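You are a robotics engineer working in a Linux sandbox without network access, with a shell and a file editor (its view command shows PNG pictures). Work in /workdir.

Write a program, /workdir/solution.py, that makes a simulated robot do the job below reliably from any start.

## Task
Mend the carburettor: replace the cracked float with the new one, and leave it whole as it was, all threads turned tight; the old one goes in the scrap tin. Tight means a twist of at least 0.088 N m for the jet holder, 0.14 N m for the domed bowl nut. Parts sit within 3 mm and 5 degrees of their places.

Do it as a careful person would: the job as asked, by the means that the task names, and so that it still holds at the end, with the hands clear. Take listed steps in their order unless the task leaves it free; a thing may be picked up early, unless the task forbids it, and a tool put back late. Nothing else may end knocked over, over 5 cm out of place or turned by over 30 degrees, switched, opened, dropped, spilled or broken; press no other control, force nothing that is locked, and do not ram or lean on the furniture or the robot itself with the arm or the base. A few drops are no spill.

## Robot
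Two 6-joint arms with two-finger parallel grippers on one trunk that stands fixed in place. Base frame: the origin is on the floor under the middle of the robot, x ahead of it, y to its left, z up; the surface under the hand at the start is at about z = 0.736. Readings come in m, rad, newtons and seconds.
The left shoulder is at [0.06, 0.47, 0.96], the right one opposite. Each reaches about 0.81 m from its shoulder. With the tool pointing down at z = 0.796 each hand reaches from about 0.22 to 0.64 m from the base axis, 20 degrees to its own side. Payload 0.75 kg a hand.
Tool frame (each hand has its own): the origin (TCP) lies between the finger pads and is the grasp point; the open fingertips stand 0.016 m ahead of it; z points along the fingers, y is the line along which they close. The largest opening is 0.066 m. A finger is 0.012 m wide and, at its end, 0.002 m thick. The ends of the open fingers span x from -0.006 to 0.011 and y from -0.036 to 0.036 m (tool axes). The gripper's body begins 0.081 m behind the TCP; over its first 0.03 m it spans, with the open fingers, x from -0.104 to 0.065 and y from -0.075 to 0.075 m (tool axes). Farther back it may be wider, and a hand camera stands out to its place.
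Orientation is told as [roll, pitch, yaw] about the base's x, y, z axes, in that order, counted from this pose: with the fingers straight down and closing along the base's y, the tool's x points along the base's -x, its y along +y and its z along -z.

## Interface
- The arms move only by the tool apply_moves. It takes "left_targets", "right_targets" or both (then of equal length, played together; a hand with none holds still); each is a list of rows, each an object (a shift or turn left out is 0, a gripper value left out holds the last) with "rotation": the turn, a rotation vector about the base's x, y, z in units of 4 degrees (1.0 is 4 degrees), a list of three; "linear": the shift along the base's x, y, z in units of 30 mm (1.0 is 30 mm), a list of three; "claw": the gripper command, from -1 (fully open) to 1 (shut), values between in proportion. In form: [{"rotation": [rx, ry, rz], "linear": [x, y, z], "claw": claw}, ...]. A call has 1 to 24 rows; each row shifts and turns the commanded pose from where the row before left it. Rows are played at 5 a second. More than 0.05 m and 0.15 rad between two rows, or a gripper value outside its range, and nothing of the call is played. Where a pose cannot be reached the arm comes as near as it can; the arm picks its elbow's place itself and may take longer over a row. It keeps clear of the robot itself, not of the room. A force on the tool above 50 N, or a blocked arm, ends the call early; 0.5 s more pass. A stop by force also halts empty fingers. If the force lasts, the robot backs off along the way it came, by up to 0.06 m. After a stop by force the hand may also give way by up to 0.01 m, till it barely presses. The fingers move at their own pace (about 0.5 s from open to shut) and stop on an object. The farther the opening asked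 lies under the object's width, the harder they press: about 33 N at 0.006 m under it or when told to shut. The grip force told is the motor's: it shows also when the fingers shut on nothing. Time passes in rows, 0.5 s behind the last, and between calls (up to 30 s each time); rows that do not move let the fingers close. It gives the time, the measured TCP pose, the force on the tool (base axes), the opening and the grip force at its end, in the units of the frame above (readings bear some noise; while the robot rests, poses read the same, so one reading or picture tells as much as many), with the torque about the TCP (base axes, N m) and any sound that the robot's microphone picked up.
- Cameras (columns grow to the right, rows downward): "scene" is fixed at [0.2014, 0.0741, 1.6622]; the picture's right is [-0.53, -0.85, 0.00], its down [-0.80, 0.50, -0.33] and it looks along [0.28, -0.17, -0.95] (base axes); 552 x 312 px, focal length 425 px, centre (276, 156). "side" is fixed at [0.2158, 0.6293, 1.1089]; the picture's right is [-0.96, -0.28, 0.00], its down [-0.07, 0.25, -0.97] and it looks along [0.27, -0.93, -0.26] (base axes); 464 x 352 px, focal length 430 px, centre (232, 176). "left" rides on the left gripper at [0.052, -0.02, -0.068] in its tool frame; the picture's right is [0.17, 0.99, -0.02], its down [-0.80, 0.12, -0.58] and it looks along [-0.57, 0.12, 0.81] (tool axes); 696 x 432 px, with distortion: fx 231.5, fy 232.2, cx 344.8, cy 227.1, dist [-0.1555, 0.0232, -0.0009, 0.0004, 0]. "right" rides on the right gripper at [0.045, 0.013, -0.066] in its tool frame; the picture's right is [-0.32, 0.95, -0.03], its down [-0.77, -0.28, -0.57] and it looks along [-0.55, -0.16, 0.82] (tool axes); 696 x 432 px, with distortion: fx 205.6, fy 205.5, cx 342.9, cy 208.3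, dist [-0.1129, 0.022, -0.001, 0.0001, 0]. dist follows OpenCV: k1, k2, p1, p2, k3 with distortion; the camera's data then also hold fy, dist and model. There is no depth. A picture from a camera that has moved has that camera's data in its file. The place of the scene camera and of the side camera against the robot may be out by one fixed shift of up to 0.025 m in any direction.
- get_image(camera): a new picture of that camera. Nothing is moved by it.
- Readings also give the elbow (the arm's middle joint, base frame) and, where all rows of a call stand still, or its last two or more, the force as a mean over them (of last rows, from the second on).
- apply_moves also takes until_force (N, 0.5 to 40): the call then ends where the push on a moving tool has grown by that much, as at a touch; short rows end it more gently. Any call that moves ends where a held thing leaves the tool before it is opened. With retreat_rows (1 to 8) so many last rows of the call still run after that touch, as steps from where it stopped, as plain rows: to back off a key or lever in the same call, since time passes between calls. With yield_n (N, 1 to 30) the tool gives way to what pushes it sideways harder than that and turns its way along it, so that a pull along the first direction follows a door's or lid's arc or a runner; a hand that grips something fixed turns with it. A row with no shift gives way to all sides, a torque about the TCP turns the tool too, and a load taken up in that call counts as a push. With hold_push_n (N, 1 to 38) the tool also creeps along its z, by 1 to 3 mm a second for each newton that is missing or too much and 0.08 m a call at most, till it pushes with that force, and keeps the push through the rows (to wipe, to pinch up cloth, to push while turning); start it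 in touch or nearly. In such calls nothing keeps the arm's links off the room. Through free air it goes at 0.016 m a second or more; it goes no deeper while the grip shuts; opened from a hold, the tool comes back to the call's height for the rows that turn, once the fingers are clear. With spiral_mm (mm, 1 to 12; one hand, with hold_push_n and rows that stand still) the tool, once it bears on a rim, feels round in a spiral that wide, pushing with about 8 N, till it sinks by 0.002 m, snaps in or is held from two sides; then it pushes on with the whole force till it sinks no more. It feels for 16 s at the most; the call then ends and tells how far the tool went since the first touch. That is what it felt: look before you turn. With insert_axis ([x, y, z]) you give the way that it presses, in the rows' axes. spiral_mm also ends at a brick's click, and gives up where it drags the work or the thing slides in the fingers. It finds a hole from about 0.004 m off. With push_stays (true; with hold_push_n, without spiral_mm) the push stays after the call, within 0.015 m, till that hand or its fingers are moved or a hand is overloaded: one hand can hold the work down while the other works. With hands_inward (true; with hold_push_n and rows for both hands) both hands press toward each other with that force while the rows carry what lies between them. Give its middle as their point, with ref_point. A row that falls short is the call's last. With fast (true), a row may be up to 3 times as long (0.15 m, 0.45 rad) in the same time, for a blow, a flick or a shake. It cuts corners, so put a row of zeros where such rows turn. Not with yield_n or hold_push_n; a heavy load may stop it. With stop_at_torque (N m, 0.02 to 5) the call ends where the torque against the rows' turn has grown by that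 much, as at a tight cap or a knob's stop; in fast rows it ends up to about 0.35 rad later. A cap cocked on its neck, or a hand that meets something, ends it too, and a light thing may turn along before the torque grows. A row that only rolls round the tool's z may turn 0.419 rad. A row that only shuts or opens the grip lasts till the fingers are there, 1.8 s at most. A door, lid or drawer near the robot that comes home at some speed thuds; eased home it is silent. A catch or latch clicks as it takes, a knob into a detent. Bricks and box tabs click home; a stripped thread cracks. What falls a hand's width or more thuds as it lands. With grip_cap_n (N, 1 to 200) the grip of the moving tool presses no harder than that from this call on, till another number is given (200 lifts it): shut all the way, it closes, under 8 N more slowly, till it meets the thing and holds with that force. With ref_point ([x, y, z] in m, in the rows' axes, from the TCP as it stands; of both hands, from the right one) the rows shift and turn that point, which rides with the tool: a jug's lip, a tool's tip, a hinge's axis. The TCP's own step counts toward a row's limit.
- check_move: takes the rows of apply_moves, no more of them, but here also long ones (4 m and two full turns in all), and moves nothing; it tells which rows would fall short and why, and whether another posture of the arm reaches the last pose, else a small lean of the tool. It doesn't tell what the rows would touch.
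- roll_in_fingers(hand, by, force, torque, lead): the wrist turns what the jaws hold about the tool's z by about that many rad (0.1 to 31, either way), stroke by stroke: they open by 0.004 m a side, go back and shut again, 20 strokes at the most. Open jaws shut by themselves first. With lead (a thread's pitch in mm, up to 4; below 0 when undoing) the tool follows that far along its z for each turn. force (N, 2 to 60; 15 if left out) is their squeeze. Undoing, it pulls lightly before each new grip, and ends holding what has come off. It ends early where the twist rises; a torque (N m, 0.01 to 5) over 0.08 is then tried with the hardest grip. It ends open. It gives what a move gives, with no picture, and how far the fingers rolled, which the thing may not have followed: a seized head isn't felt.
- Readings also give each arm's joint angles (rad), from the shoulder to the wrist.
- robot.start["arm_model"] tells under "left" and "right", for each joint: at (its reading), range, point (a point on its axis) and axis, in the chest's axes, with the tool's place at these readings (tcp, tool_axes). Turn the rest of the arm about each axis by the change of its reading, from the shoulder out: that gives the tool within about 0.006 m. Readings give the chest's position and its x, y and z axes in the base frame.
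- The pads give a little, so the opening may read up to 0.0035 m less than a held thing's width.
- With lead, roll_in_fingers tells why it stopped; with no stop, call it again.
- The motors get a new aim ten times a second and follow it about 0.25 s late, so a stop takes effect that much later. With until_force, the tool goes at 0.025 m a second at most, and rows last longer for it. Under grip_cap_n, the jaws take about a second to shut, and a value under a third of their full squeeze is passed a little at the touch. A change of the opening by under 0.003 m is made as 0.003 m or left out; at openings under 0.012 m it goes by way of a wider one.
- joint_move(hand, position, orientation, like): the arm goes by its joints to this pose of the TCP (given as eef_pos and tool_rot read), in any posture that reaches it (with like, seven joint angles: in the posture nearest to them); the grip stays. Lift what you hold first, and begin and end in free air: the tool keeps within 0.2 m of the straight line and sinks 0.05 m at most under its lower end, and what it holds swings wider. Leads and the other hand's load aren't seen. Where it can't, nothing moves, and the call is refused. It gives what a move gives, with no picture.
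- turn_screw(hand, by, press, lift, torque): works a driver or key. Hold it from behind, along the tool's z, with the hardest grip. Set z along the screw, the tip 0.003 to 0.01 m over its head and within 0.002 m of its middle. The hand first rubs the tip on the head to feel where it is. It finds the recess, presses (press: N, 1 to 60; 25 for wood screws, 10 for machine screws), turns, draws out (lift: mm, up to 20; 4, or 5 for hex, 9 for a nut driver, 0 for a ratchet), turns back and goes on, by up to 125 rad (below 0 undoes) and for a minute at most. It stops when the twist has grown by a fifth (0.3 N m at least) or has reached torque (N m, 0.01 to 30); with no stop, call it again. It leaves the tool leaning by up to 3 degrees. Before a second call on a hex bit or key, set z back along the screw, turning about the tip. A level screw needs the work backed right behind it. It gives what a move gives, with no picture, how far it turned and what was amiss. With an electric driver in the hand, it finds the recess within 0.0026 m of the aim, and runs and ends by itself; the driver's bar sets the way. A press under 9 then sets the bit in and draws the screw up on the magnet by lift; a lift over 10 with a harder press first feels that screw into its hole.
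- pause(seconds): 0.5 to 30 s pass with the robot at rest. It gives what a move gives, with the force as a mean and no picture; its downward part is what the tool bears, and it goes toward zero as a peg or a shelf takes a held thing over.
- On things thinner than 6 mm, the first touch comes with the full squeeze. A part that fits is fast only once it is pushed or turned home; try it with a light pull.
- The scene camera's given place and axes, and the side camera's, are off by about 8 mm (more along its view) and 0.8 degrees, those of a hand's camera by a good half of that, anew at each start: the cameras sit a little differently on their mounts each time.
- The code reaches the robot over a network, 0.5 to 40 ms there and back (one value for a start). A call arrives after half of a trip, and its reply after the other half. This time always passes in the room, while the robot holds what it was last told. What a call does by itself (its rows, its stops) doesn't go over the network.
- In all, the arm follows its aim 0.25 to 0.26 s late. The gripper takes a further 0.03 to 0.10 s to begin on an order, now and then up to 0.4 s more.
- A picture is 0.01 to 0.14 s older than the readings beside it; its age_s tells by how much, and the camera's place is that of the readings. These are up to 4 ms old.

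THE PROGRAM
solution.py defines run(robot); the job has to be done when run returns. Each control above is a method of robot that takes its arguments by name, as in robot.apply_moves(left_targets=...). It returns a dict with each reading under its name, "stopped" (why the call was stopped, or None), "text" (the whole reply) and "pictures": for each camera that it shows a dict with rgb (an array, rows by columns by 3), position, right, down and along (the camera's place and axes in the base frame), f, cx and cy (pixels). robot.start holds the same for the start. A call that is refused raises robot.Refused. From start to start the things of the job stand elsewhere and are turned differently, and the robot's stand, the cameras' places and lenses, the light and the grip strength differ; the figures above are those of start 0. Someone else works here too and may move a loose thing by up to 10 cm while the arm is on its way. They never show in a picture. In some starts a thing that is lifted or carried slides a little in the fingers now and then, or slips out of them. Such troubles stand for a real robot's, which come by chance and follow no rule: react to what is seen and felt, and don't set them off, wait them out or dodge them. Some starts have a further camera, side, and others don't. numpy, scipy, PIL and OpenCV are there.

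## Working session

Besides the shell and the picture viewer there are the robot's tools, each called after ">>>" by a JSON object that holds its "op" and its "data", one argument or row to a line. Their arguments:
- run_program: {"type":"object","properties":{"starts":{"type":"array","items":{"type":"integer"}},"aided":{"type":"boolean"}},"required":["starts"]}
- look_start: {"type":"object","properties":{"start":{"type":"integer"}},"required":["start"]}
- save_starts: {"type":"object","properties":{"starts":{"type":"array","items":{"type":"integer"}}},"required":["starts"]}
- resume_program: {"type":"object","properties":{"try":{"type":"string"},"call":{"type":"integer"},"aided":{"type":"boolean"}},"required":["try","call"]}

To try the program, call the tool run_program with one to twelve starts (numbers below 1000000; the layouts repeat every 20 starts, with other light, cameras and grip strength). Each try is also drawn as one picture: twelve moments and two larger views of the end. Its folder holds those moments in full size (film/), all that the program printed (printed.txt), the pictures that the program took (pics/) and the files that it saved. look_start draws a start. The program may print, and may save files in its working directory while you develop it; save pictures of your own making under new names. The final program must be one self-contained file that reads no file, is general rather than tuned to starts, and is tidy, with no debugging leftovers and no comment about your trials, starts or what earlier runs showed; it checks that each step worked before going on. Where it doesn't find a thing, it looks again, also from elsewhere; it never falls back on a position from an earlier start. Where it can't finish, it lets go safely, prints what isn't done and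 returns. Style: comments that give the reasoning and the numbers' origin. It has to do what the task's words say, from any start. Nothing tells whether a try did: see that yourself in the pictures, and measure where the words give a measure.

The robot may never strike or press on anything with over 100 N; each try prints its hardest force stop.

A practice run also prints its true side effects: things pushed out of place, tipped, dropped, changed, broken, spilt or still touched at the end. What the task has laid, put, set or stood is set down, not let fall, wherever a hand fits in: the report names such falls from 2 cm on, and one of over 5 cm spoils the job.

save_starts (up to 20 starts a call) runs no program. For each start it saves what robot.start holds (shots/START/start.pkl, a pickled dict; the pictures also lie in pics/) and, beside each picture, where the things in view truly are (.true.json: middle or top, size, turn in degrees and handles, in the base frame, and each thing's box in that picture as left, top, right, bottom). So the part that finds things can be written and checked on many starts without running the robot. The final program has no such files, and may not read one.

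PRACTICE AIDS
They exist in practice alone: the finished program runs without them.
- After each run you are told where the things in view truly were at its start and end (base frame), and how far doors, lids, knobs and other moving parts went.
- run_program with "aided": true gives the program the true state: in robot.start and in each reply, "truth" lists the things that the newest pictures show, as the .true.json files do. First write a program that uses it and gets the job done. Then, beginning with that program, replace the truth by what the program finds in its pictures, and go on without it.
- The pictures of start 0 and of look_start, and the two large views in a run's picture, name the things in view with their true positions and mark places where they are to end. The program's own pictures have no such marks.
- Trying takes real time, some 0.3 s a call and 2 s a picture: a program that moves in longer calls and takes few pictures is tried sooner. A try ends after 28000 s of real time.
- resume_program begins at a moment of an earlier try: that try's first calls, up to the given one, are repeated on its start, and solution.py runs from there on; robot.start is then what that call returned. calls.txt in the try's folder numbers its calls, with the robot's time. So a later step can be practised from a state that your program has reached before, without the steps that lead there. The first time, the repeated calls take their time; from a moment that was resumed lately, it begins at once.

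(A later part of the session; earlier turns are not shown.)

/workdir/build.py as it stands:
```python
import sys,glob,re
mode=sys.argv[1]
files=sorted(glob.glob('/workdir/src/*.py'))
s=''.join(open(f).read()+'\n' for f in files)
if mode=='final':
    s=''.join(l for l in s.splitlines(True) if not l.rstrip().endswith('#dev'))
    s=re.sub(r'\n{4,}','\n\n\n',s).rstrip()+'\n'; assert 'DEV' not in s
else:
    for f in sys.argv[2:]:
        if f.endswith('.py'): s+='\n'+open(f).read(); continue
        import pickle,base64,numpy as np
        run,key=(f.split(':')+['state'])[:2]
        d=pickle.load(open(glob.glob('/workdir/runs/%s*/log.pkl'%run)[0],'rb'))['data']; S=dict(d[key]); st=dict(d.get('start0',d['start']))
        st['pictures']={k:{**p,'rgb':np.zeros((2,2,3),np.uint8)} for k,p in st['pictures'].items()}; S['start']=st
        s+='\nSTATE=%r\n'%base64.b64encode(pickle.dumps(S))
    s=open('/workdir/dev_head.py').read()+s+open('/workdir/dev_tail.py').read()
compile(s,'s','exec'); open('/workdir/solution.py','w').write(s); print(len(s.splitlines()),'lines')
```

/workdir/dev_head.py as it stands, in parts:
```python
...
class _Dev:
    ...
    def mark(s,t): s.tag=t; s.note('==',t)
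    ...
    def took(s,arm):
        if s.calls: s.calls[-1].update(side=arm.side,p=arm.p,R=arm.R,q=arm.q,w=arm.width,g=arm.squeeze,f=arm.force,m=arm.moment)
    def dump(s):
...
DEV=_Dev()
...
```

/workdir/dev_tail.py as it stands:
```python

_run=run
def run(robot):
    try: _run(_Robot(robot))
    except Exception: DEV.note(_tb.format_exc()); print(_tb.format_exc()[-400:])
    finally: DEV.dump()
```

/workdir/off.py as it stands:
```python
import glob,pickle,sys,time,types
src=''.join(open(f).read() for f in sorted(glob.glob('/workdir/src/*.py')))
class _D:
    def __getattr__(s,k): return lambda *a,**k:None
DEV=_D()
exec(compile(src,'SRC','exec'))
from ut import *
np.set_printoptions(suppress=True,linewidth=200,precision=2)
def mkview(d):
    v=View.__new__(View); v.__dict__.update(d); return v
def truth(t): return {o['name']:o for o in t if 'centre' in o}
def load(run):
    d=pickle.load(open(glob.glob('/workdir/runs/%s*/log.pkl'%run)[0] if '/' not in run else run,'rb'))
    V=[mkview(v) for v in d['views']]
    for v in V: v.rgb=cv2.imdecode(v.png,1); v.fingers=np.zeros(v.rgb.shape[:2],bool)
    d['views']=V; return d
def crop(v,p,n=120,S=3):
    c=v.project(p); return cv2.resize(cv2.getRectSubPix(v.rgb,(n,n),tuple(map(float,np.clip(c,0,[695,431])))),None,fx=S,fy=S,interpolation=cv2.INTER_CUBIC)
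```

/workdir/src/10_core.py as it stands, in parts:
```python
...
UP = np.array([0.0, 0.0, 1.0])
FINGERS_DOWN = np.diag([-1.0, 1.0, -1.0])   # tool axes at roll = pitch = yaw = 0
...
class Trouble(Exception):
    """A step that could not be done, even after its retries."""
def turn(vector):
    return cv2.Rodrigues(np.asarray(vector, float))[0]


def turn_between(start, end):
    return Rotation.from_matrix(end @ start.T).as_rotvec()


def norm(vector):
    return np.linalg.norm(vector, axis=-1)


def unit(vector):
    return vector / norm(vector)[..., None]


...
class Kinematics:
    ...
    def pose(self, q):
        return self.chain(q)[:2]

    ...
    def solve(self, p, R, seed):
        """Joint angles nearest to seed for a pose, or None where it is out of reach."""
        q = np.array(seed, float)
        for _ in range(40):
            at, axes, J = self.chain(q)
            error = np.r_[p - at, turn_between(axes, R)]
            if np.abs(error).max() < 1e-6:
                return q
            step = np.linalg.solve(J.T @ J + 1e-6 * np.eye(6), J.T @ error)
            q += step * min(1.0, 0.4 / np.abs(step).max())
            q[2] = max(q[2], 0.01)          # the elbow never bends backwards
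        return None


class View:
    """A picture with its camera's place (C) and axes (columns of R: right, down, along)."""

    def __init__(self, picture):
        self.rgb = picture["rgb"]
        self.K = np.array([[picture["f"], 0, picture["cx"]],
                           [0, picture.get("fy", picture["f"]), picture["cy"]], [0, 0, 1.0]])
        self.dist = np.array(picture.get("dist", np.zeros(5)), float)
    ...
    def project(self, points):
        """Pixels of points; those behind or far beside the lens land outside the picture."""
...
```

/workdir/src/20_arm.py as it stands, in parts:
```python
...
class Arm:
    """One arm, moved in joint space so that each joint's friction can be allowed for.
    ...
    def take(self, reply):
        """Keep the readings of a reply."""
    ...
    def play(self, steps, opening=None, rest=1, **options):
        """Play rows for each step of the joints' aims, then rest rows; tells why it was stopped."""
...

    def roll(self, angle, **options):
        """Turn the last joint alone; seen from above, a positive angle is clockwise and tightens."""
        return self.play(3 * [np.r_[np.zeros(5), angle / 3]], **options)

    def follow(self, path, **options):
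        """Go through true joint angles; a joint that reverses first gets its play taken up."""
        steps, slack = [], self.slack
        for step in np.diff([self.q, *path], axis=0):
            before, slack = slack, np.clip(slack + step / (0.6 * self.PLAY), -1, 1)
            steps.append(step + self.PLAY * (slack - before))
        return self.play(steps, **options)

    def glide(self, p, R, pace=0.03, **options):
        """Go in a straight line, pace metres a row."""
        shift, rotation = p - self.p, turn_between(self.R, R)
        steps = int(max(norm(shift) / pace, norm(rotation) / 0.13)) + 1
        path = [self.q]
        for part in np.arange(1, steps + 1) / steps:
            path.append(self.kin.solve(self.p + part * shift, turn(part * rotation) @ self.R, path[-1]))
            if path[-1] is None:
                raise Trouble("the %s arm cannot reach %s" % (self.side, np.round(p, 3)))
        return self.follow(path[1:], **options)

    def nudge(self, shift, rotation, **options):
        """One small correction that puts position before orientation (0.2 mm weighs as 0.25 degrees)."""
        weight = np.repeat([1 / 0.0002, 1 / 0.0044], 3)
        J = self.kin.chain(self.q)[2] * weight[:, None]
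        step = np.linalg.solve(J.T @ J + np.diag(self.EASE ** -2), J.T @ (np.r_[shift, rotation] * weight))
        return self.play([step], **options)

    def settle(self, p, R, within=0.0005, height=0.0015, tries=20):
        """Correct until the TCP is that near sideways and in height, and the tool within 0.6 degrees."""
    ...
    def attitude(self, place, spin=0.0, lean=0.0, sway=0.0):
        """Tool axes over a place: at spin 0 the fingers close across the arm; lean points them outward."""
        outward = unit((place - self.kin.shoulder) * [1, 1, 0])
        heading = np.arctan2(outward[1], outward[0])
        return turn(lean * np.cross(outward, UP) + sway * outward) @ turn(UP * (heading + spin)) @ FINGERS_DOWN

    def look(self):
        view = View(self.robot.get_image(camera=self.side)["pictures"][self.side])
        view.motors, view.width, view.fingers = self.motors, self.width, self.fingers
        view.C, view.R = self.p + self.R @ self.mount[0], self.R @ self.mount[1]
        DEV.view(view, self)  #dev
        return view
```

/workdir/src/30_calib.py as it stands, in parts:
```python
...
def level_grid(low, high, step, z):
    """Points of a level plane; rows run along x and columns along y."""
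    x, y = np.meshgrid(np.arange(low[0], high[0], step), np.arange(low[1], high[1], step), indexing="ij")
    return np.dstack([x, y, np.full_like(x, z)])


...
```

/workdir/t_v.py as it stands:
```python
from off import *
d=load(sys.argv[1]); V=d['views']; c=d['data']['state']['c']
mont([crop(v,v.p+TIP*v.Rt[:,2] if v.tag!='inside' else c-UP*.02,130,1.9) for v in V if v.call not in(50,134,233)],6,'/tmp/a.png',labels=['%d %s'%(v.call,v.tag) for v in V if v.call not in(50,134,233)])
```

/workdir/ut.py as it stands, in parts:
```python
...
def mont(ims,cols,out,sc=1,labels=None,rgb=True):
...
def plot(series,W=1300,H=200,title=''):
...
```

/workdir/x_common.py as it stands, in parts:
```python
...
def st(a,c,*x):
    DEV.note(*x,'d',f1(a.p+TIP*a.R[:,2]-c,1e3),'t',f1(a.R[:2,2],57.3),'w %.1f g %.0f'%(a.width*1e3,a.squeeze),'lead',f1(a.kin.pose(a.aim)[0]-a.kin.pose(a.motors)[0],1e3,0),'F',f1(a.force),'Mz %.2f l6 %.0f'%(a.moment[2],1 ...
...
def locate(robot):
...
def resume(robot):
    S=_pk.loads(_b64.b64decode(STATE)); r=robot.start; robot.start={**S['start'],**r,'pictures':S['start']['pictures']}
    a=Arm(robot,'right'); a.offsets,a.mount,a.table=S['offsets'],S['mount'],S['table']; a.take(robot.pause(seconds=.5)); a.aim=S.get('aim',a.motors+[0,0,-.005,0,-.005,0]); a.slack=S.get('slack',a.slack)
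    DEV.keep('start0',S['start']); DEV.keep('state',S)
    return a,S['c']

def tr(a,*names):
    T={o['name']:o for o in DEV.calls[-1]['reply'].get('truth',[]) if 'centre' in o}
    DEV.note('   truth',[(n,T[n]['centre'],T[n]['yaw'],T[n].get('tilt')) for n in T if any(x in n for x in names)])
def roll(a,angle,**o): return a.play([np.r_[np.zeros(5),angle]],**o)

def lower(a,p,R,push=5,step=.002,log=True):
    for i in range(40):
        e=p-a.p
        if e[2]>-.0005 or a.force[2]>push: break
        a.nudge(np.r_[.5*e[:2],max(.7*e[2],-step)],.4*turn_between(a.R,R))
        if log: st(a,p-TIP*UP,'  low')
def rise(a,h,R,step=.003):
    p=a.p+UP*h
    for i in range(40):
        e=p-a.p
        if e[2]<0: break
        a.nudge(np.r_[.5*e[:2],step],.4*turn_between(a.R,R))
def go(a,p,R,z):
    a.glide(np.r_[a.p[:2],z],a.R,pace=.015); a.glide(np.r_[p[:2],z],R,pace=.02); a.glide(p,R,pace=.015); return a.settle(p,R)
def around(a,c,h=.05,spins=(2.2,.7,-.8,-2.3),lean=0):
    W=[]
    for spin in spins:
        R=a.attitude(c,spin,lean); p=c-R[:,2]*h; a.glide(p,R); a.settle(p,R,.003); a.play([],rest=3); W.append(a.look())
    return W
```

```bash
cd /workdir && cat > calls.py <<'EOF'
from off import *
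d=load(sys.argv[1]); a,b=int(sys.argv[2]),int(sys.argv[3]); ref=None
f1=lambda v,k=1,n=1:'['+' '.join('%.*f'%(n,x*k) for x in v)+']'
for i in range(a,min(b,len(d['calls'])),int(sys.argv[4]) if len(sys.argv)>4 else 1):
    k=d['calls'][i]
    if 'p' not in k: continue
    p=k['p']+.014*k['R'][:,2]
    if ref is None: ref=p; print('ref',f1(ref,1e3))
    print(i+1,f1(p-ref,1e3),'t',f1(k['R'][:2,2],57.3),'r%.2f w%.1f g%.0f'%(k['q'][5],k['w']*1e3,k['g']),'F',f1(k['f']),'%.2f'%k['m'][2],f1(k['lead'],1e3,0) if 'lead' in k else '',(k['reply']['stopped'] or '')[30:60])
EOF
sed -i 's/m=arm.moment)/m=arm.moment,lead=arm.kin.pose(arm.aim)[0]-arm.kin.pose(arm.motors)[0],lag=arm.aim-arm.motors)/; s/if s.calls: s.calls/if s.calls and hasattr(arm,"aim"): s.calls/' dev_head.py; python3 calls.py 014 17 38
```

```text
ref [374.2 -160.5 859.5]
18 [0.0 0.0 0.0] t [0.3 0.2] r2.80 w31.2 g0 F [1.2 0.8 2.4] -0.01  
19 [-1.1 0.6 -0.3] t [0.2 0.2] r2.80 w15.6 g33 F [-2.3 -1.7 4.0] 0.07  
20 [-1.8 -1.5 -0.3] t [-3.0 -1.3] r-0.43 w15.3 g33 F [-3.0 -4.3 2.8] -0.06  
21 [-0.2 -0.3 -0.1] t [-0.2 -1.9] r-2.41 w15.3 g33 F [0.6 -0.5 12.2] 0.00  
23 [-0.4 -0.6 -1.5] t [-0.1 -1.9] r-2.41 w32.4 g0 F [0.1 0.5 0.8] 0.00  
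24 [-2.0 -1.9 -9.2] t [-0.5 -0.4] r2.80 w32.4 g0 F [0.5 -0.4 -0.4] -0.02  
25 [-3.9 -3.2 -9.2] t [-1.0 -0.9] r2.80 w32.4 g0 F [-1.3 -1.5 -1.9] 0.01  
26 [-2.1 -1.2 -5.9] t [-0.8 -0.7] r2.80 w32.4 g0 F [-1.3 -1.2 -2.2] 0.00  
27 [-1.5 -0.7 -4.5] t [-0.8 -0.7] r2.80 w32.4 g0 F [-0.8 -2.0 -3.1] -0.02  
28 [-1.3 -0.8 -3.3] t [-0.7 -1.0] r2.80 w32.4 g0 F [0.3 1.2 -1.8] 0.01  
29 [-0.8 -0.3 -0.3] t [-0.4 -0.7] r2.80 w32.4 g0 F [0.1 1.9 -1.8] 0.00  
30 [-0.7 -0.3 0.1] t [-0.4 -0.7] r2.80 w32.4 g0 F [1.6 2.8 -2.5] 0.00  
31 [0.9 1.3 2.5] t [0.1 -0.1] r2.80 w32.4 g0 F [3.3 3.8 -1.6] 0.03  
32 [0.4 0.7 1.2] t [0.2 -0.1] r2.80 w32.4 g0 F [4.6 3.2 -1.0] 0.03  
33 [0.2 0.9 1.3] t [0.1 -0.0] r2.80 w32.4 g0 F [2.2 2.9 -1.7] 0.01  
34 [-0.2 0.6 0.5] t [0.0 -0.1] r2.80 w32.4 g0 F [3.8 4.5 -0.3] 0.00  
35 [-0.8 0.6 0.2] t [-0.1 0.2] r2.80 w15.9 g10 F [0.9 2.4 -0.2] -0.02  
36 [-2.0 0.5 10.7] t [-2.9 0.7] r0.14 w5.1 g32 F [-2.2 0.4 -0.3] -0.11  : the held thing left the tool
38 [-2.1 0.7 10.8] t [-2.9 0.8] r0.14 w32.1 g0 F [1.4 1.5 1.1] 0.01  
```

```bash
cd /workdir && cat > x1.py <<'EOF'
TIP=.014
def run(robot):
    for side in ('left','right'):
        DEV.mark('free'+side); b=Arm(robot,side) ; th=b.aim[5]; b.roll(-2.8-th)
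        DEV.mark('sweep'+side)
        for i in range(12): b.roll(5.6/12)
        for i in range(12): b.roll(-5.6/12)
        DEV.mark(''); b.roll(2.8+th)
    a,c=locate(robot); R=a.attitude(c)
    a.glide(c+UP*.055,R,opening=.03); go(a,c+UP*(TIP+.02),R,c[2]+.05); lower(a,c+UP*(TIP+.003),R,log=False); a.settle(c+UP*(TIP+.003),R)
    a.play([],opening=0,rest=3); st(a,c,'grip'); a.roll(-1.05); st(a,c,'loose');
    DEV.mark('lat')
    u=unit((c-a.kin.shoulder)*[1,1,0])
    for d in (u,np.cross(UP,u)):
        for s in (1,1,1,-1,-1,-1,-1,-1,-1,1,1,1): a.nudge(d*s*.001,np.zeros(3))
    a.look(); tr(a,'nut','body'); DEV.mark('tight'); a.roll(.35)
    for i in range(50):
        a.roll(.025)
        if i%5==4: a.look()
    a.play([],opening=.03,rest=2); a.look(); tr(a,'nut','body')
    DEV.mark('touch'); lower(a,c+UP*(TIP-.02),a.R,25,.0007,log=False); a.look(); rise(a,.01,a.R,.001)
EOF
python3 build.py dev x_common.py x1.py
```

```text
639 lines
```

>>> {"op": "run_program", "data": {
  "starts": [35,26,10],
  "aided": true
}}

```text
start 35: the program ran to its end; ended at 387 s after 294 calls; force stops 0; side effects: the hand isn't clear of carb jet; picture: runs/015_start35/film.png
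truly, at the start (base frame, m): carburettor body middle [0.371, -0.155, 0.813], turned -82.0 degrees; float middle [0.346, -0.294, 0.759], turned 3.0 degrees; float bowl middle [0.371, -0.155, 0.849], turned -82.0 degrees; red fibre washer middle [0.371, -0.155, 0.874], turned -82.0 degrees; domed bowl nut middle [0.371, -0.155, 0.883], turned -82.0 degrees; scrap tin top [0.4, -0.022, 0.747], turned -106.0 degrees; scrap tin middle [0.4, -0.022, 0.755], turned -106.0 degrees; carburettor parts board middle [0.371, -0.391, 0.751], turned -94.0 degrees
truly, at the end (base frame, m): carburettor body middle [0.37, -0.154, 0.813], turned -84.0 degrees; float middle [0.346, -0.294, 0.759], turned 3.0 degrees; float bowl middle [0.37, -0.154, 0.849], turned -84.0 degrees; red fibre washer middle [0.37, -0.154, 0.874], turned -87.0 degrees; domed bowl nut middle [0.37, -0.154, 0.883], turned -119.0 degrees; scrap tin top [0.4, -0.022, 0.747], turned -106.0 degrees; scrap tin middle [0.4, -0.022, 0.755], turned -106.0 degrees; carburettor parts board middle [0.371, -0.391, 0.751], turned -94.0 degrees; carburettor leaflet middle [0.708, -0.121, 0.876], turned -95.0 degrees

start 26: the program ran to its end; ended at 157 s after 81 calls; force stops 0; side effects: none; picture: runs/015_start26/film.png
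truly, at the start (base frame, m): carburettor body middle [0.322, -0.087, 0.814], turned -106.0 degrees; float middle [0.275, -0.252, 0.759], turned 162.0 degrees; float bowl middle [0.322, -0.087, 0.851], turned -106.0 degrees; red fibre washer middle [0.322, -0.087, 0.876], turned -106.0 degrees; domed bowl nut middle [0.322, -0.087, 0.885], turned -106.0 degrees; scrap tin top [0.358, 0.086, 0.747], turned -94.0 degrees; scrap tin middle [0.358, 0.086, 0.755], turned -94.0 degrees; carburettor parts board middle [0.308, -0.275, 0.751], turned -92.0 degrees; carburettor leaflet middle [0.656, -0.139, 0.876], turned -100.0 degrees
truly, at the end (base frame, m): carburettor body middle [0.322, -0.087, 0.814], turned -106.0 degrees; float middle [0.275, -0.252, 0.759], turned 162.0 degrees; float bowl middle [0.322, -0.087, 0.851], turned -106.0 degrees; red fibre washer middle [0.322, -0.087, 0.876], turned -106.0 degrees; domed bowl nut middle [0.322, -0.087, 0.885], turned -106.0 degrees; scrap tin top [0.358, 0.086, 0.747], turned -94.0 degrees; scrap tin middle [0.358, 0.086, 0.755], turned -94.0 degrees; carburettor parts board middle [0.308, -0.275, 0.751], turned -92.0 degrees; carburettor leaflet middle [0.656, -0.139, 0.876], turned -100.0 degrees
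241, in glide
    return self.follow(path[1:], **options)
           ~~~~~~~~~~~^^^^^^^^^^^^^^^^^^^^^
  File "solution.py", line 230, in follow
    return self.play(steps, **options)
           ~~~~~~~~~^^^^^^^^^^^^^^^^^^
  File "solution.py", line 196, in play
    raise Trouble("the %s arm would leave its joints' range" % self.side)
<run_path>.Trouble: the right arm would leave its joints' range

start 10: the program ran to its end; ended at 159 s after 81 calls; force stops 0; side effects: none; picture: runs/015_start10/film.png
truly, at the start (base frame, m): carburettor body middle [0.336, -0.048, 0.811], turned -122.0 degrees; float middle [0.314, -0.186, 0.757], turned 8.0 degrees; float bowl middle [0.336, -0.048, 0.847], turned -122.0 degrees; red fibre washer middle [0.336, -0.048, 0.872], turned -122.0 degrees; domed bowl nut middle [0.336, -0.048, 0.881], turned -122.0 degrees; scrap tin top [0.452, 0.036, 0.745], turned -123.0 degrees; scrap tin middle [0.452, 0.036, 0.754], turned -123.0 degrees; carburettor parts board middle [0.316, -0.298, 0.749], turned -112.0 degrees
truly, at the end (base frame, m): carburettor body middle [0.336, -0.048, 0.811], turned -122.0 degrees; float middle [0.314, -0.186, 0.757], turned 8.0 degrees; float bowl middle [0.336, -0.048, 0.847], turned -122.0 degrees; red fibre washer middle [0.336, -0.048, 0.872], turned -122.0 degrees; domed bowl nut middle [0.336, -0.048, 0.881], turned -122.0 degrees; scrap tin top [0.452, 0.036, 0.745], turned -123.0 degrees; scrap tin middle [0.452, 0.036, 0.754], turned -123.0 degrees; carburettor parts board middle [0.316, -0.298, 0.749], turned -112.0 degrees
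241, in glide
    return self.follow(path[1:], **options)
           ~~~~~~~~~~~^^^^^^^^^^^^^^^^^^^^^
  File "solution.py", line 230, in follow
    return self.play(steps, **options)
           ~~~~~~~~~^^^^^^^^^^^^^^^^^^
  File "solution.py", line 196, in play
    raise Trouble("the %s arm would leave its joints' range" % self.side)
<run_path>.Trouble: the right arm would leave its joints' range
```

```bash
cd /workdir; cat > t_p.py <<'EOF'
from off import *
ims=[]
for f in sorted(glob.glob('runs/015*/log.pkl')):
    d=load(f); C=d['calls']; c=d['data']['state']['c']
    g=lambda tag,key:np.array([k[key] for k in C if k['tag']==tag and key in k and k['name']=='apply_moves'])
    col=[]
    for s in ('left','right'): col.append(plot(list(g('sweep'+s,'lag').T[:5]*1e3),500,130,'lag'+s))
    u=unit((c-[.06,-.47,0])*[1,1,0]); B=np.array([u,np.cross(UP,u),UP])
    col.append(plot(list(B@(g('lat','p')-g('lat','p')[0]).T*1e3),500,130,'latp')); col.append(plot(list(B@g('lat','f').T),500,130,'latF'))
    col.append(plot([-g('tight','m')[:,2]*-100,g('tight','lag')[:,5]*1e3,(g('tight','w')-.013)*1e4],500,170,'Mz'))
    col.append(plot([(g('touch','p')[:,2]-c[2])*1e3-14,g('touch','f')[:,2],g('touch','lead')[:,2]*1e3],500,200,'touch'))
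    ims.append(np.vstack(col))
    print([(T['domed bowl nut']['yaw'],T['carburettor body']['yaw']) for T in [truth(k['reply']['truth']) for k in C if k['name']=='get_image' and k['tag'] in('lat','tight')]])
    i=g('touch','f')[:,2].argmax(); print(np.c_[(g('touch','p')[:,2]-c[2])*1e3-14,g('touch','f')[:,2],g('touch','lead')[:,2]*1e3][max(0,i-9):i+3].T.round(1))
mont(ims,3,'/tmp/a.png')
EOF
python3 t_p.py
```

```text
Traceback (most recent call last):
  File "/workdir/t_p.py", line 4, in <module>
    d=load(f); C=d['calls']; c=d['data']['state']['c']
                               ~~~~~~~~~^^^^^^^^^
KeyError: 'state'
```

View /tmp/a.png

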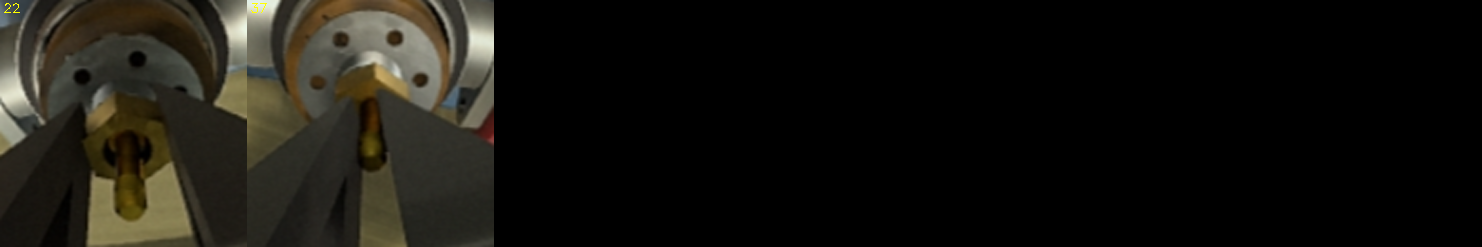

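```bash
cd /workdir && python3 - <<'EOF'
s=open('/workdir/src/20_arm.py').read()
a=s.index('    def glide(self'); b=s.index('    def nudge(self')
s=s[:a]+'''    def glide(self, p, R, pace=0.03, **options):
        """Go in a straight line, pace metres a row; the wrist rolls the way that stays in its range."""
        goal = self.kin.solve(p, R, self.q)
        if goal is None:
            raise Trouble("the %s arm cannot reach %s" % (self.side, np.round(p, 3)))
        roll = (goal[5] + np.pi) % (2 * np.pi) - np.pi - self.q[5]
        shift, swing = p - self.p, turn_between(self.R, R @ turn(-roll * UP))
        steps = int(max(norm(shift) / pace, (norm(swing) + abs(roll)) / 0.135)) + 1
        path = [self.q]
        for part in np.arange(1, steps + 1) / steps:
            axes = turn(part * swing) @ self.R @ turn(part * roll * UP)
            path.append(self.kin.solve(self.p + part * shift, axes, path[-1]))
            if path[-1] is None:
                raise Trouble("the %s arm has no straight way to %s" % (self.side, np.round(p, 3)))
        return self.follow(path[1:], **options)

'''+s[b:]
s=s.replace("goal = self.kin.solve(p, R, self.q)","goal = self.kin.posture(p, R)").replace("roll = (goal[5] + np.pi) % (2 * np.pi) - np.pi - self.q[5]","roll = goal[5] - self.q[5]")
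open('/workdir/src/20_arm.py','w').write(s)
s=open('/workdir/src/10_core.py').read()
s=s.replace('''        return None


class View''','''        return None

    def posture(self, p, R):
        """Joint angles for a pose with the elbow up and the wrist unflipped, or None."""
        heading = np.arctan2(*(p - self.shoulder)[1::-1])
        across = R[:, 1] @ turn(UP * heading)
        return self.solve(p, R, [heading, 0.4, 1.4, 0.0, 1.3, np.arctan2(across[0], across[1])])


class View''')
open('/workdir/src/10_core.py','w').write(s)
EOF
sed -i 's/runs\/015\*/runs\/015*35/' t_p.py; sed -i 's/,500,/,900,/g; s/mont(ims,3/mont(ims,1/' t_p.py; python3 t_p.py
```

```text
[(-45.0, -82.0), (-71.0, -82.0), (-78.0, -82.0), (-85.0, -82.0), (-92.0, -82.0), (-98.0, -82.0), (-105.0, -82.0), (-109.0, -82.0), (-113.0, -82.0), (-116.0, -83.0), (-119.0, -84.0), (-120.0, -84.0)]
[[ -5.7  -5.8  -5.8  -5.8  -5.8  -5.9  -5.9  -5.9  -5.9  -5.9  -5.9  -5.9]
 [ 14.4  14.2  18.4  18.4  21.4  20.9  21.3  22.3  22.6  26.   23.7  22.9]
 [-12.4 -13.  -13.7 -14.4 -15.1 -15.7 -16.4 -17.1 -17.8 -18.5 -17.5 -16.5]]
```

View /tmp/a.png

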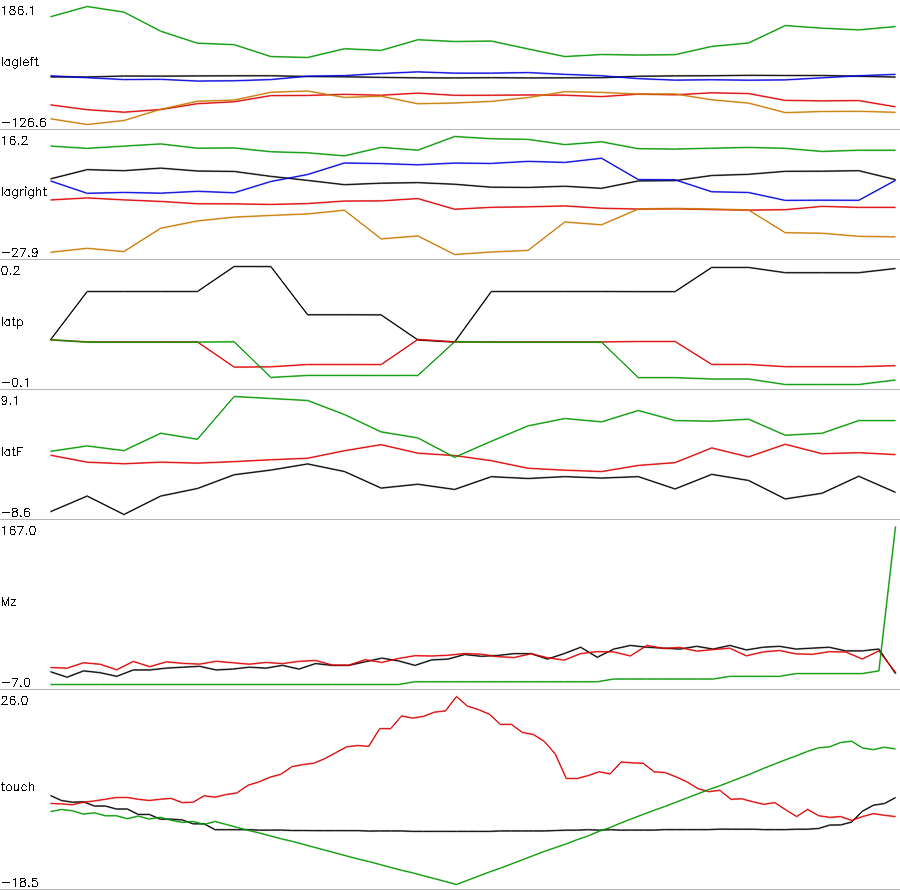

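```bash
cd /workdir && python3 - <<'EOF'
from off import *
d=load('015_start35'); C=[k for k in d['calls'] if k['tag']=='tight' and 'q' in k]
print(np.array([[np.degrees(k['q'][5]),k['m'][2]*100,k['lag'][5]*1e3,k['f'][2]] for k in C[::2]]).T.round().astype(int))
print([x for x in C[-1]['reply']][:12])
EOF
python3 - <<'EOF'
s=open('/workdir/src/20_arm.py').read()
s=s.replace('''    def roll(self, angle''','''    def jump(self, q):
        """Go by the joints to true angles q. The order is absolute, so the aim is exactly known afterwards."""
        self.aim, self.slack = q - self.offsets, np.sign(q - self.q)
        p, R = self.kin.pose(self.aim)
        angles = Rotation.from_matrix(R @ FINGERS_DOWN).as_euler("xyz")
        self.take(self.robot.joint_move(hand=self.side, position=p.tolist(), orientation=angles.tolist(),
                                        like=np.insert(self.aim, 2, 0).tolist()))

    def roll(self, angle''')
open('/workdir/src/20_arm.py','w').write(s)
EOF
cat > x1.py <<'EOF'
TIP=.0125
def run(robot):
    a,c=resume(robot); R=a.attitude(c); Z=c[2]+.05; T=a.table; dz=c[2]-.8742
    at=lambda z: np.r_[c[:2],z+dz]
    j=at(.8555); R3=a.attitude(c,-2.8); a.jump(a.kin.posture(c+UP*.06,R3)); st(a,c,'jumped',(a.aim-a.motors)*1e3)
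    a.play([],opening=.032); go(a,j+UP*(TIP+.015),R3,Z); up=0
    for i in range(9):
        p=j+UP*(.0005+min(up,.005)+TIP); a.settle(p,R3,.001,.001)
        a.play([],opening=0,rest=3,grip_cap_n=30 if i==0 else 15); st(a,j,'gripped')
        a.roll(-5.236); up+=.0008; st(a,j,'rolled'); a.look(); tr(a,'jet','body')
        if i<8: a.play([],opening=.032,rest=2); a.roll(2.8-a.q[5],fast=True)
    Rj=a.R.copy(); rise(a,.035,Rj); st(a,j,'up'); a.look(); a.roll(2.4)
    n=np.array([.26,-.24,T]); Rn=a.attitude(n); go(a,n+UP*(TIP+.012),Rn,Z); lower(a,n+UP*(TIP-.01),Rn,4,log=False); st(a,n,'set'); a.play([],opening=.032,rest=2); rise(a,.02,Rn); a.look(); tr(a,'jet')
    DEV.mark('baffle'); go(a,c+UP*.035,R,Z); around(a,c,.025,(1.5,-1.5,0)); j=at(.846)
    a.play([],opening=.028); lower(a,j+UP*TIP,R,4,log=False); st(a,j,'down'); a.look()
    a.play([],opening=0,grip_cap_n=15,rest=3); st(a,j,'grip'); rise(a,.045,R); st(a,j,'up'); a.look(); tr(a,'baff')
    n=np.array([.26,-.18,T]); Rn=a.attitude(n); go(a,n+UP*(TIP+.015),Rn,Z); lower(a,n+UP*(TIP-.01),Rn,4,log=False); st(a,n,'set'); a.play([],opening=.032,rest=2); rise(a,.02,Rn); a.look(); tr(a,'baff')
    DEV.mark('float'); a.play([],opening=.058); go(a,c+UP*.025,R,Z); a.look(); j=at(.828)
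    lower(a,j+UP*(TIP+.003),R,4,.003,log=False); st(a,j,'down'); a.look()
    a.play([],opening=0,grip_cap_n=8,rest=3); st(a,j,'grip'); rise(a,.062,R); st(a,j,'up'); a.look(); tr(a,'crack')
    n=np.array([.26,-.10,T]); Rn=a.attitude(n); go(a,n+UP*(TIP+.015),Rn,Z); lower(a,n+UP*(TIP-.01),Rn,4,log=False); st(a,n,'set'); a.play([],opening=.058,rest=2); rise(a,.02,Rn); a.look(); tr(a,'crack')
    go(a,c+UP*.035,R,Z); DEV.mark('inside'); around(a,c,.025,(1.5,-1.5,0)); around(a,c-UP*.03,.07,(0,),-.4);  go(a,c+UP*.035,R,Z); tr(a,'body')
    DEV.data['state'].update(aim=a.aim,slack=a.slack)
EOF
python3 build.py dev x_common.py x1.py 009
```

```text
[[-40 -38 -35 -32 -29 -26 -23 -21 -18 -15 -12 -10  -7  -4  -1   2   5   7  10  13  16  19  22  25  27  30]
 [  7   8   2   9  12   9  12  14  16  14  22  14  21  24  27  21  34  32  34  32  32  31  35  33  30  32]
 [ 12  17   9  13  16  19  15  16  19  14  17  25  25  26  23  22  27  29  36  34  31  25  30  26  29  30]
 [  5  10   5   7  10   2   0   0   0   0   0   1   0   1   1   0   1  10   2   3   5   6   8   6   7   6]]
['stopped', 'text', 'clock', 'left_eef_pos', 'left_tool_rot', 'left_contact_force', 'left_mean force', 'left_moment', 'left_gripper_width', 'left_grip_force', 'left_joint angles', 'left_elbow']
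662 lines
```

>>> {"op": "resume_program", "data": {
  "try": "012_start35",
  "call": 575,
  "aided": true
}}

```text
start 35: the program ran to its end; ended at 1189 s after 410 calls; force stops 0; side effects: none; picture: runs/016_start35/film.png
truly, at the start (base frame, m): carburettor body middle [0.371, -0.155, 0.813], turned -82.0 degrees; float middle [0.346, -0.294, 0.759], turned 3.0 degrees; float bowl middle [0.371, -0.155, 0.849], turned -82.0 degrees; red fibre washer middle [0.371, -0.155, 0.874], turned -82.0 degrees; domed bowl nut middle [0.371, -0.155, 0.883], turned -82.0 degrees; scrap tin top [0.4, -0.022, 0.747], turned -106.0 degrees; scrap tin middle [0.4, -0.022, 0.755], turned -106.0 degrees; carburettor parts board middle [0.371, -0.391, 0.751], turned -94.0 degrees
truly, at the end (base frame, m): carburettor body middle [0.371, -0.156, 0.813], turned -82.0 degrees; float middle [0.337, -0.284, 0.759], turned 3.0 degrees; baffle plate middle [0.251, -0.176, 0.748], turned -148.0 degrees; float bowl middle [0.481, -0.274, 0.767], turned -102.0 degrees; red fibre washer middle [0.482, -0.273, 0.792], turned -86.0 degrees; jet holder middle [0.259, -0.237, 0.747], turned -40.0 degrees; domed bowl nut middle [0.391, -0.365, 0.758], turned -135.0 degrees; cracked float middle [0.26, -0.093, 0.751], turned -68.0 degrees; scrap tin top [0.4, -0.022, 0.747], turned -106.0 degrees; scrap tin middle [0.4, -0.022, 0.755], turned -106.0 degrees; carburettor parts board middle [0.36, -0.379, 0.751], turned -95.0 degrees; carburettor leaflet middle [0.708, -0.121, 0.876], turned -95.0 degrees
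```

```bash
cd /workdir; cat runs/016*/notes.txt | sed "s/carburettor //g; s/  */ /g; s/[,']//g" | grep -v gripped | head -60; python3 t_v.py 016
```

```text
 2 jumped [ -1.23 -28.97 -8.04 1.4 -0.53 7.01] d [-2.9 -2.5 32.5] t [-1.5 -1.6] w 66.0 g 0 lead [3 2 15] F [-1.1 -1.9 -1.8] Mz 0.01 l6 7 
 15 rolled d [-0.5 -0.2 0.2] t [0.0 0.3] w 15.3 g 33 lead [1 -1 2] F [0.6 3.5 8.0] Mz -0.04 l6 -5 
 16 truth [(body [0.371 -0.156 0.813] -82.0 0) (jet holder [0.371 -0.156 0.861] -146.0 0)]
 25 rolled d [-0.5 -0.1 1.5] t [-0.2 -0.1] w 15.6 g 13 lead [3 3 5] F [-3.8 -2.9 7.4] Mz 0.02 l6 -2 
 26 truth [(body [0.371 -0.156 0.813] -82.0 0) (jet holder [0.371 -0.156 0.861] 154.0 0)]
 32 rolled d [0.7 -0.1 1.8] t [-0.0 -0.1] w 15.6 g 13 lead [1 3 5] F [-0.8 -0.6 6.2] Mz 0.02 l6 -7 
 33 truth [(body [0.371 -0.156 0.813] -82.0 0) (jet holder [0.371 -0.156 0.862] 93.0 0)]
 58 rolled d [-0.6 -0.2 2.3] t [-0.5 -0.1] w 15.6 g 12 lead [4 3 17] F [-1.4 -2.1 1.9] Mz -0.01 l6 -6 
 59 truth [(body [0.371 -0.156 0.813] -82.0 0) (jet holder [0.371 -0.156 0.863] 34.0 0)]
 65 rolled d [-0.1 0.0 3.3] t [-0.3 -0.1] w 15.6 g 16 lead [3 3 17] F [-0.8 0.4 0.3] Mz 0.02 l6 -5 
 66 truth [(body [0.371 -0.156 0.813] -82.0 0) (jet holder [0.371 -0.155 0.864] -26.0 1)]
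 74 rolled d [0.1 -0.5 4.9] t [0.1 -0.1] w 15.6 g 16 lead [2 3 15] F [3.1 2.4 0.2] Mz -0.05 l6 -11 
 75 truth [(body [0.371 -0.156 0.813] -82.0 0) (jet holder [0.37 -0.156 0.864] -88.0 1)]
 81 rolled d [-0.9 0.2 5.2] t [-0.2 0.1] w 15.6 g 12 lead [3 2 15] F [2.6 1.1 0.3] Mz 0.00 l6 -5 
 82 truth [(body [0.371 -0.156 0.813] -82.0 0) (jet holder [0.371 -0.155 0.864] -145.0 0)]
 87 rolled d [-0.9 -0.2 5.2] t [-0.2 0.1] w 15.6 g 12 lead [3 3 15] F [1.3 0.9 0.1] Mz 0.00 l6 0 
 88 truth [(body [0.371 -0.156 0.813] -82.0 0) (jet holder [0.371 -0.155 0.864] 155.0 0)]
 93 rolled d [-0.2 0.0 6.2] t [0.0 0.2] w 15.6 g 13 lead [3 3 14] F [-0.2 0.5 0.1] Mz -0.02 l6 -2 
 94 truth [(body [0.371 -0.156 0.813] -82.0 0) (jet holder [0.371 -0.155 0.864] 95.0 1)]
 109 up d [-0.7 0.7 43.8] t [-0.3 0.1] w 15.6 g 12 lead [3 3 22] F [0.4 -0.6 -2.2] Mz 0.01 l6 4 
 132 set d [-0.4 -0.3 3.6] t [0.3 0.5] w 15.6 g 12 lead [1 -0 -1] F [-1.4 -1.1 10.3] Mz 0.01 l6 7 
 145 truth [(jet holder [0.259 -0.237 0.747] -40.0 0)]
 145 == baffle
 183 down d [0.5 -0.0 3.1] t [0.2 0.2] w 27.6 g 0 lead [-0 1 0] F [-2.6 -1.8 6.6] Mz -0.03 l6 -6 
 185 grip d [0.2 0.4 3.1] t [0.2 0.2] w 15.3 g 12 lead [0 0 0] F [-2.7 -1.4 7.3] Mz -0.01 l6 -6 
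 208 up d [0.1 0.8 50.4] t [-0.0 -0.1] w 14.4 g 14 lead [3 4 22] F [-0.5 -0.4 -2.5] Mz -0.02 l6 -1 
 209 truth [(baffle plate [0.371 -0.154 0.898] -159.0 0)]
 239 set d [-0.3 -1.0 4.8] t [-0.1 0.1] w 14.4 g 14 lead [0 2 2] F [-1.0 -1.4 5.5] Mz 0.04 l6 10 
 252 truth [(baffle plate [0.251 -0.176 0.748] -148.0 0)]
 252 == float
 287 down d [-0.5 -0.2 2.8] t [0.3 0.4] w 58.5 g 0 lead [0 1 4] F [0.3 1.1 1.9] Mz 0.04 l6 7 
 289 grip d [-2.6 -1.4 -0.3] t [-0.3 -0.2] w 48.3 g 7 lead [2 2 7] F [-0.8 -0.6 1.2] Mz -0.03 l6 0 
 319 up d [-2.5 -1.1 62.5] t [-0.3 -0.1] w 42.0 g 6 lead [1 1 12] F [-0.5 0.7 -3.3] Mz -0.02 l6 -3 
 320 truth [(cracked float [0.37 -0.154 0.89] -84.0 1)]
 342 set d [0.4 0.8 11.4] t [0.1 0.6] w 42.0 g 5 lead [-3 -2 -10] F [0.0 -1.0 7.5] Mz -0.04 l6 9 
 356 truth [(cracked float [0.26 -0.093 0.751] -68.0 0)]
 372 == inside
 410 truth [(body [0.371 -0.156 0.813] -82.0 0)]
```

```bash
cd /workdir && cat > t_v.py <<'EOF'
from off import *
d=load(sys.argv[1]); V=[v for v in d['views'] if v.call>100]; c=d['data']['state']['c']
mont([crop(v,v.p+.014*v.Rt[:,2] if norm((v.p-c)[:2])>.05 else c-UP*.025,130,2.3) for v in V],5,'/tmp/a.png',labels=['%d %s'%(v.call,v.tag) for v in V])
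EOF
python3 t_v.py 016; python3 calls.py 016 284 300 2
```

```text
ref [373.3 -160.6 835.6]
285 [0.0 0.0 0.0] t [0.1 0.2] r-0.00 w58.5 g0 F [1.6 0.2 1.5] 0.00 [-0 1 4] 
287 [-0.2 -0.2 -3.6] t [0.3 0.4] r-0.00 w58.5 g0 F [0.3 1.1 1.9] 0.04 [0 1 4] 
289 [-2.3 -1.5 -6.7] t [-0.3 -0.2] r0.00 w48.3 g7 F [-0.8 -0.6 1.2] -0.03 [2 2 7] 
291 [-2.4 -1.7 -6.6] t [-0.2 -0.3] r0.01 w48.3 g7 F [-0.6 1.2 -2.9] -0.07 [2 2 13] 
293 [-4.0 -3.1 -5.8] t [-0.8 -0.7] r-0.00 w48.3 g7 F [0.0 1.1 0.4] 0.01 [4 4 18] 
295 [-4.2 -3.5 -4.4] t [-1.0 -1.1] r0.00 w48.3 g6 F [-0.8 1.1 -3.4] -0.06 [5 6 23] 
297 [-1.8 -1.3 2.7] t [-0.3 -0.6] r0.00 w42.6 g7 F [1.4 1.6 0.1] 0.00 [5 5 22]  the held thing left the tool;
299 [-2.3 -1.6 2.9] t [-0.5 -0.6] r0.00 w42.6 g6 F [2.4 1.8 0.5] 0.01 [0 0 6] 
```

View /tmp/a.png

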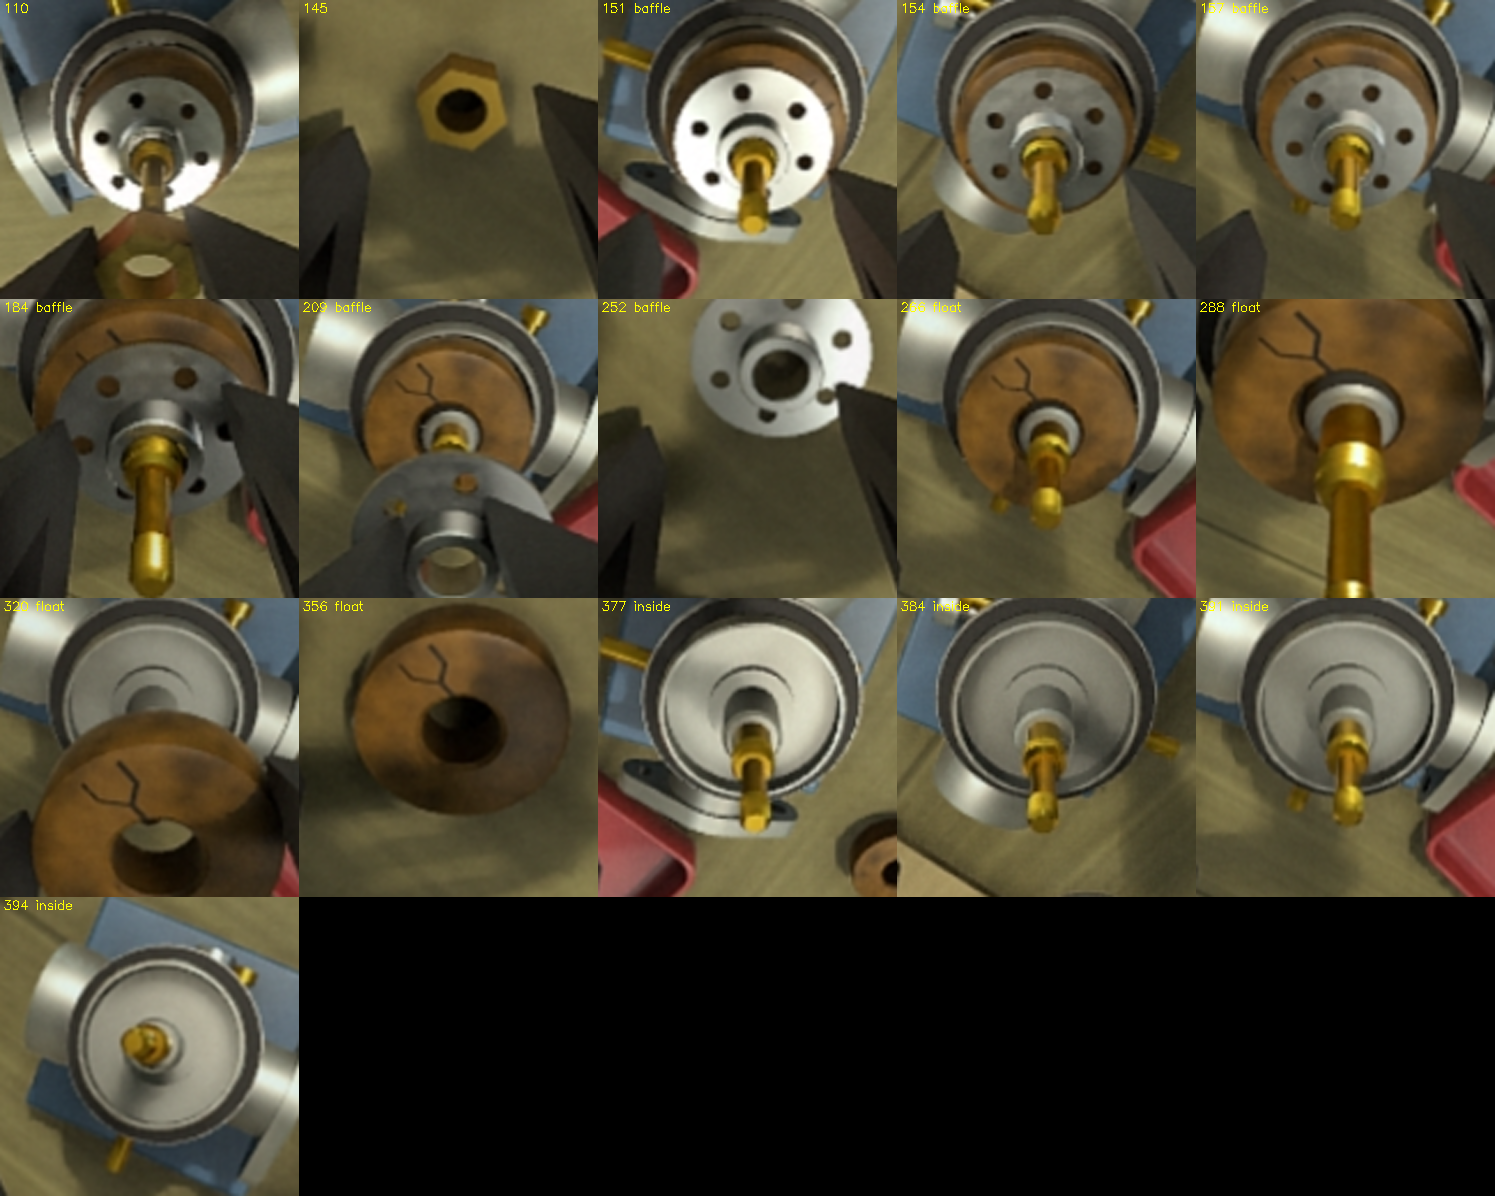

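```bash
cd /workdir && cat > t_g.py <<'EOF'
from off import *
# radial profiles (r,z) on the camera side / far side, to read off the geometry
d=load('016'); c=d['data']['state']['c'].copy(); c[:2]+=[-.0002,-.0005]; V={v.call:v for v in d['views']}; s=.96; T=c[2]-.1365*s
d2=load('009'); 
ims=[]
def side(v):
    u=unit((v.C-c)*[1,1,0]); w=np.cross(UP,u); r=np.arange(-.036,.036,.0002); z=np.arange(.158,.07,-.0002)
    P=np.r_[c[:2],T]+s*(r[None,:,None]*w+z[:,None,None]*UP); im=cv2.remap(v.rgb,v.project(P).astype(np.float32),None,cv2.INTER_CUBIC)
    for k in range(80,160,10): y=int((.158-k/1e3)/.0002); im[y,::5]=(0,255,255); cv2.putText(im,str(k),(0,y),0,.35,(0,255,255))
    for k in range(-30,31,10): im[::5,int((k+36)*5)]=(0,255,255)
    return im
def top(v,h):
    g=level_grid((-.036,-.036),(.036,.036),.0002,h)*s+np.r_[c[:2],T]; im=cv2.remap(v.rgb,v.project(g).astype(np.float32),None,cv2.INTER_CUBIC)
    for r in (25,30): 
        for a in np.arange(0,6.28,.1): im[int(180+5*r*np.cos(a)),int(180+5*r*np.sin(a))]=(0,255,255)
    return im
ims=[side(V[384]),side(V[154]),side(d2['views'][14]),side(load('012')['views'][2]),top(V[377],.085),top(V[384],.085),top(V[391],.085),top(d2['views'][14],.085)]
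mont(ims,4,'/tmp/a.png')
EOF
python3 t_g.py
```

```text
(no output)
```

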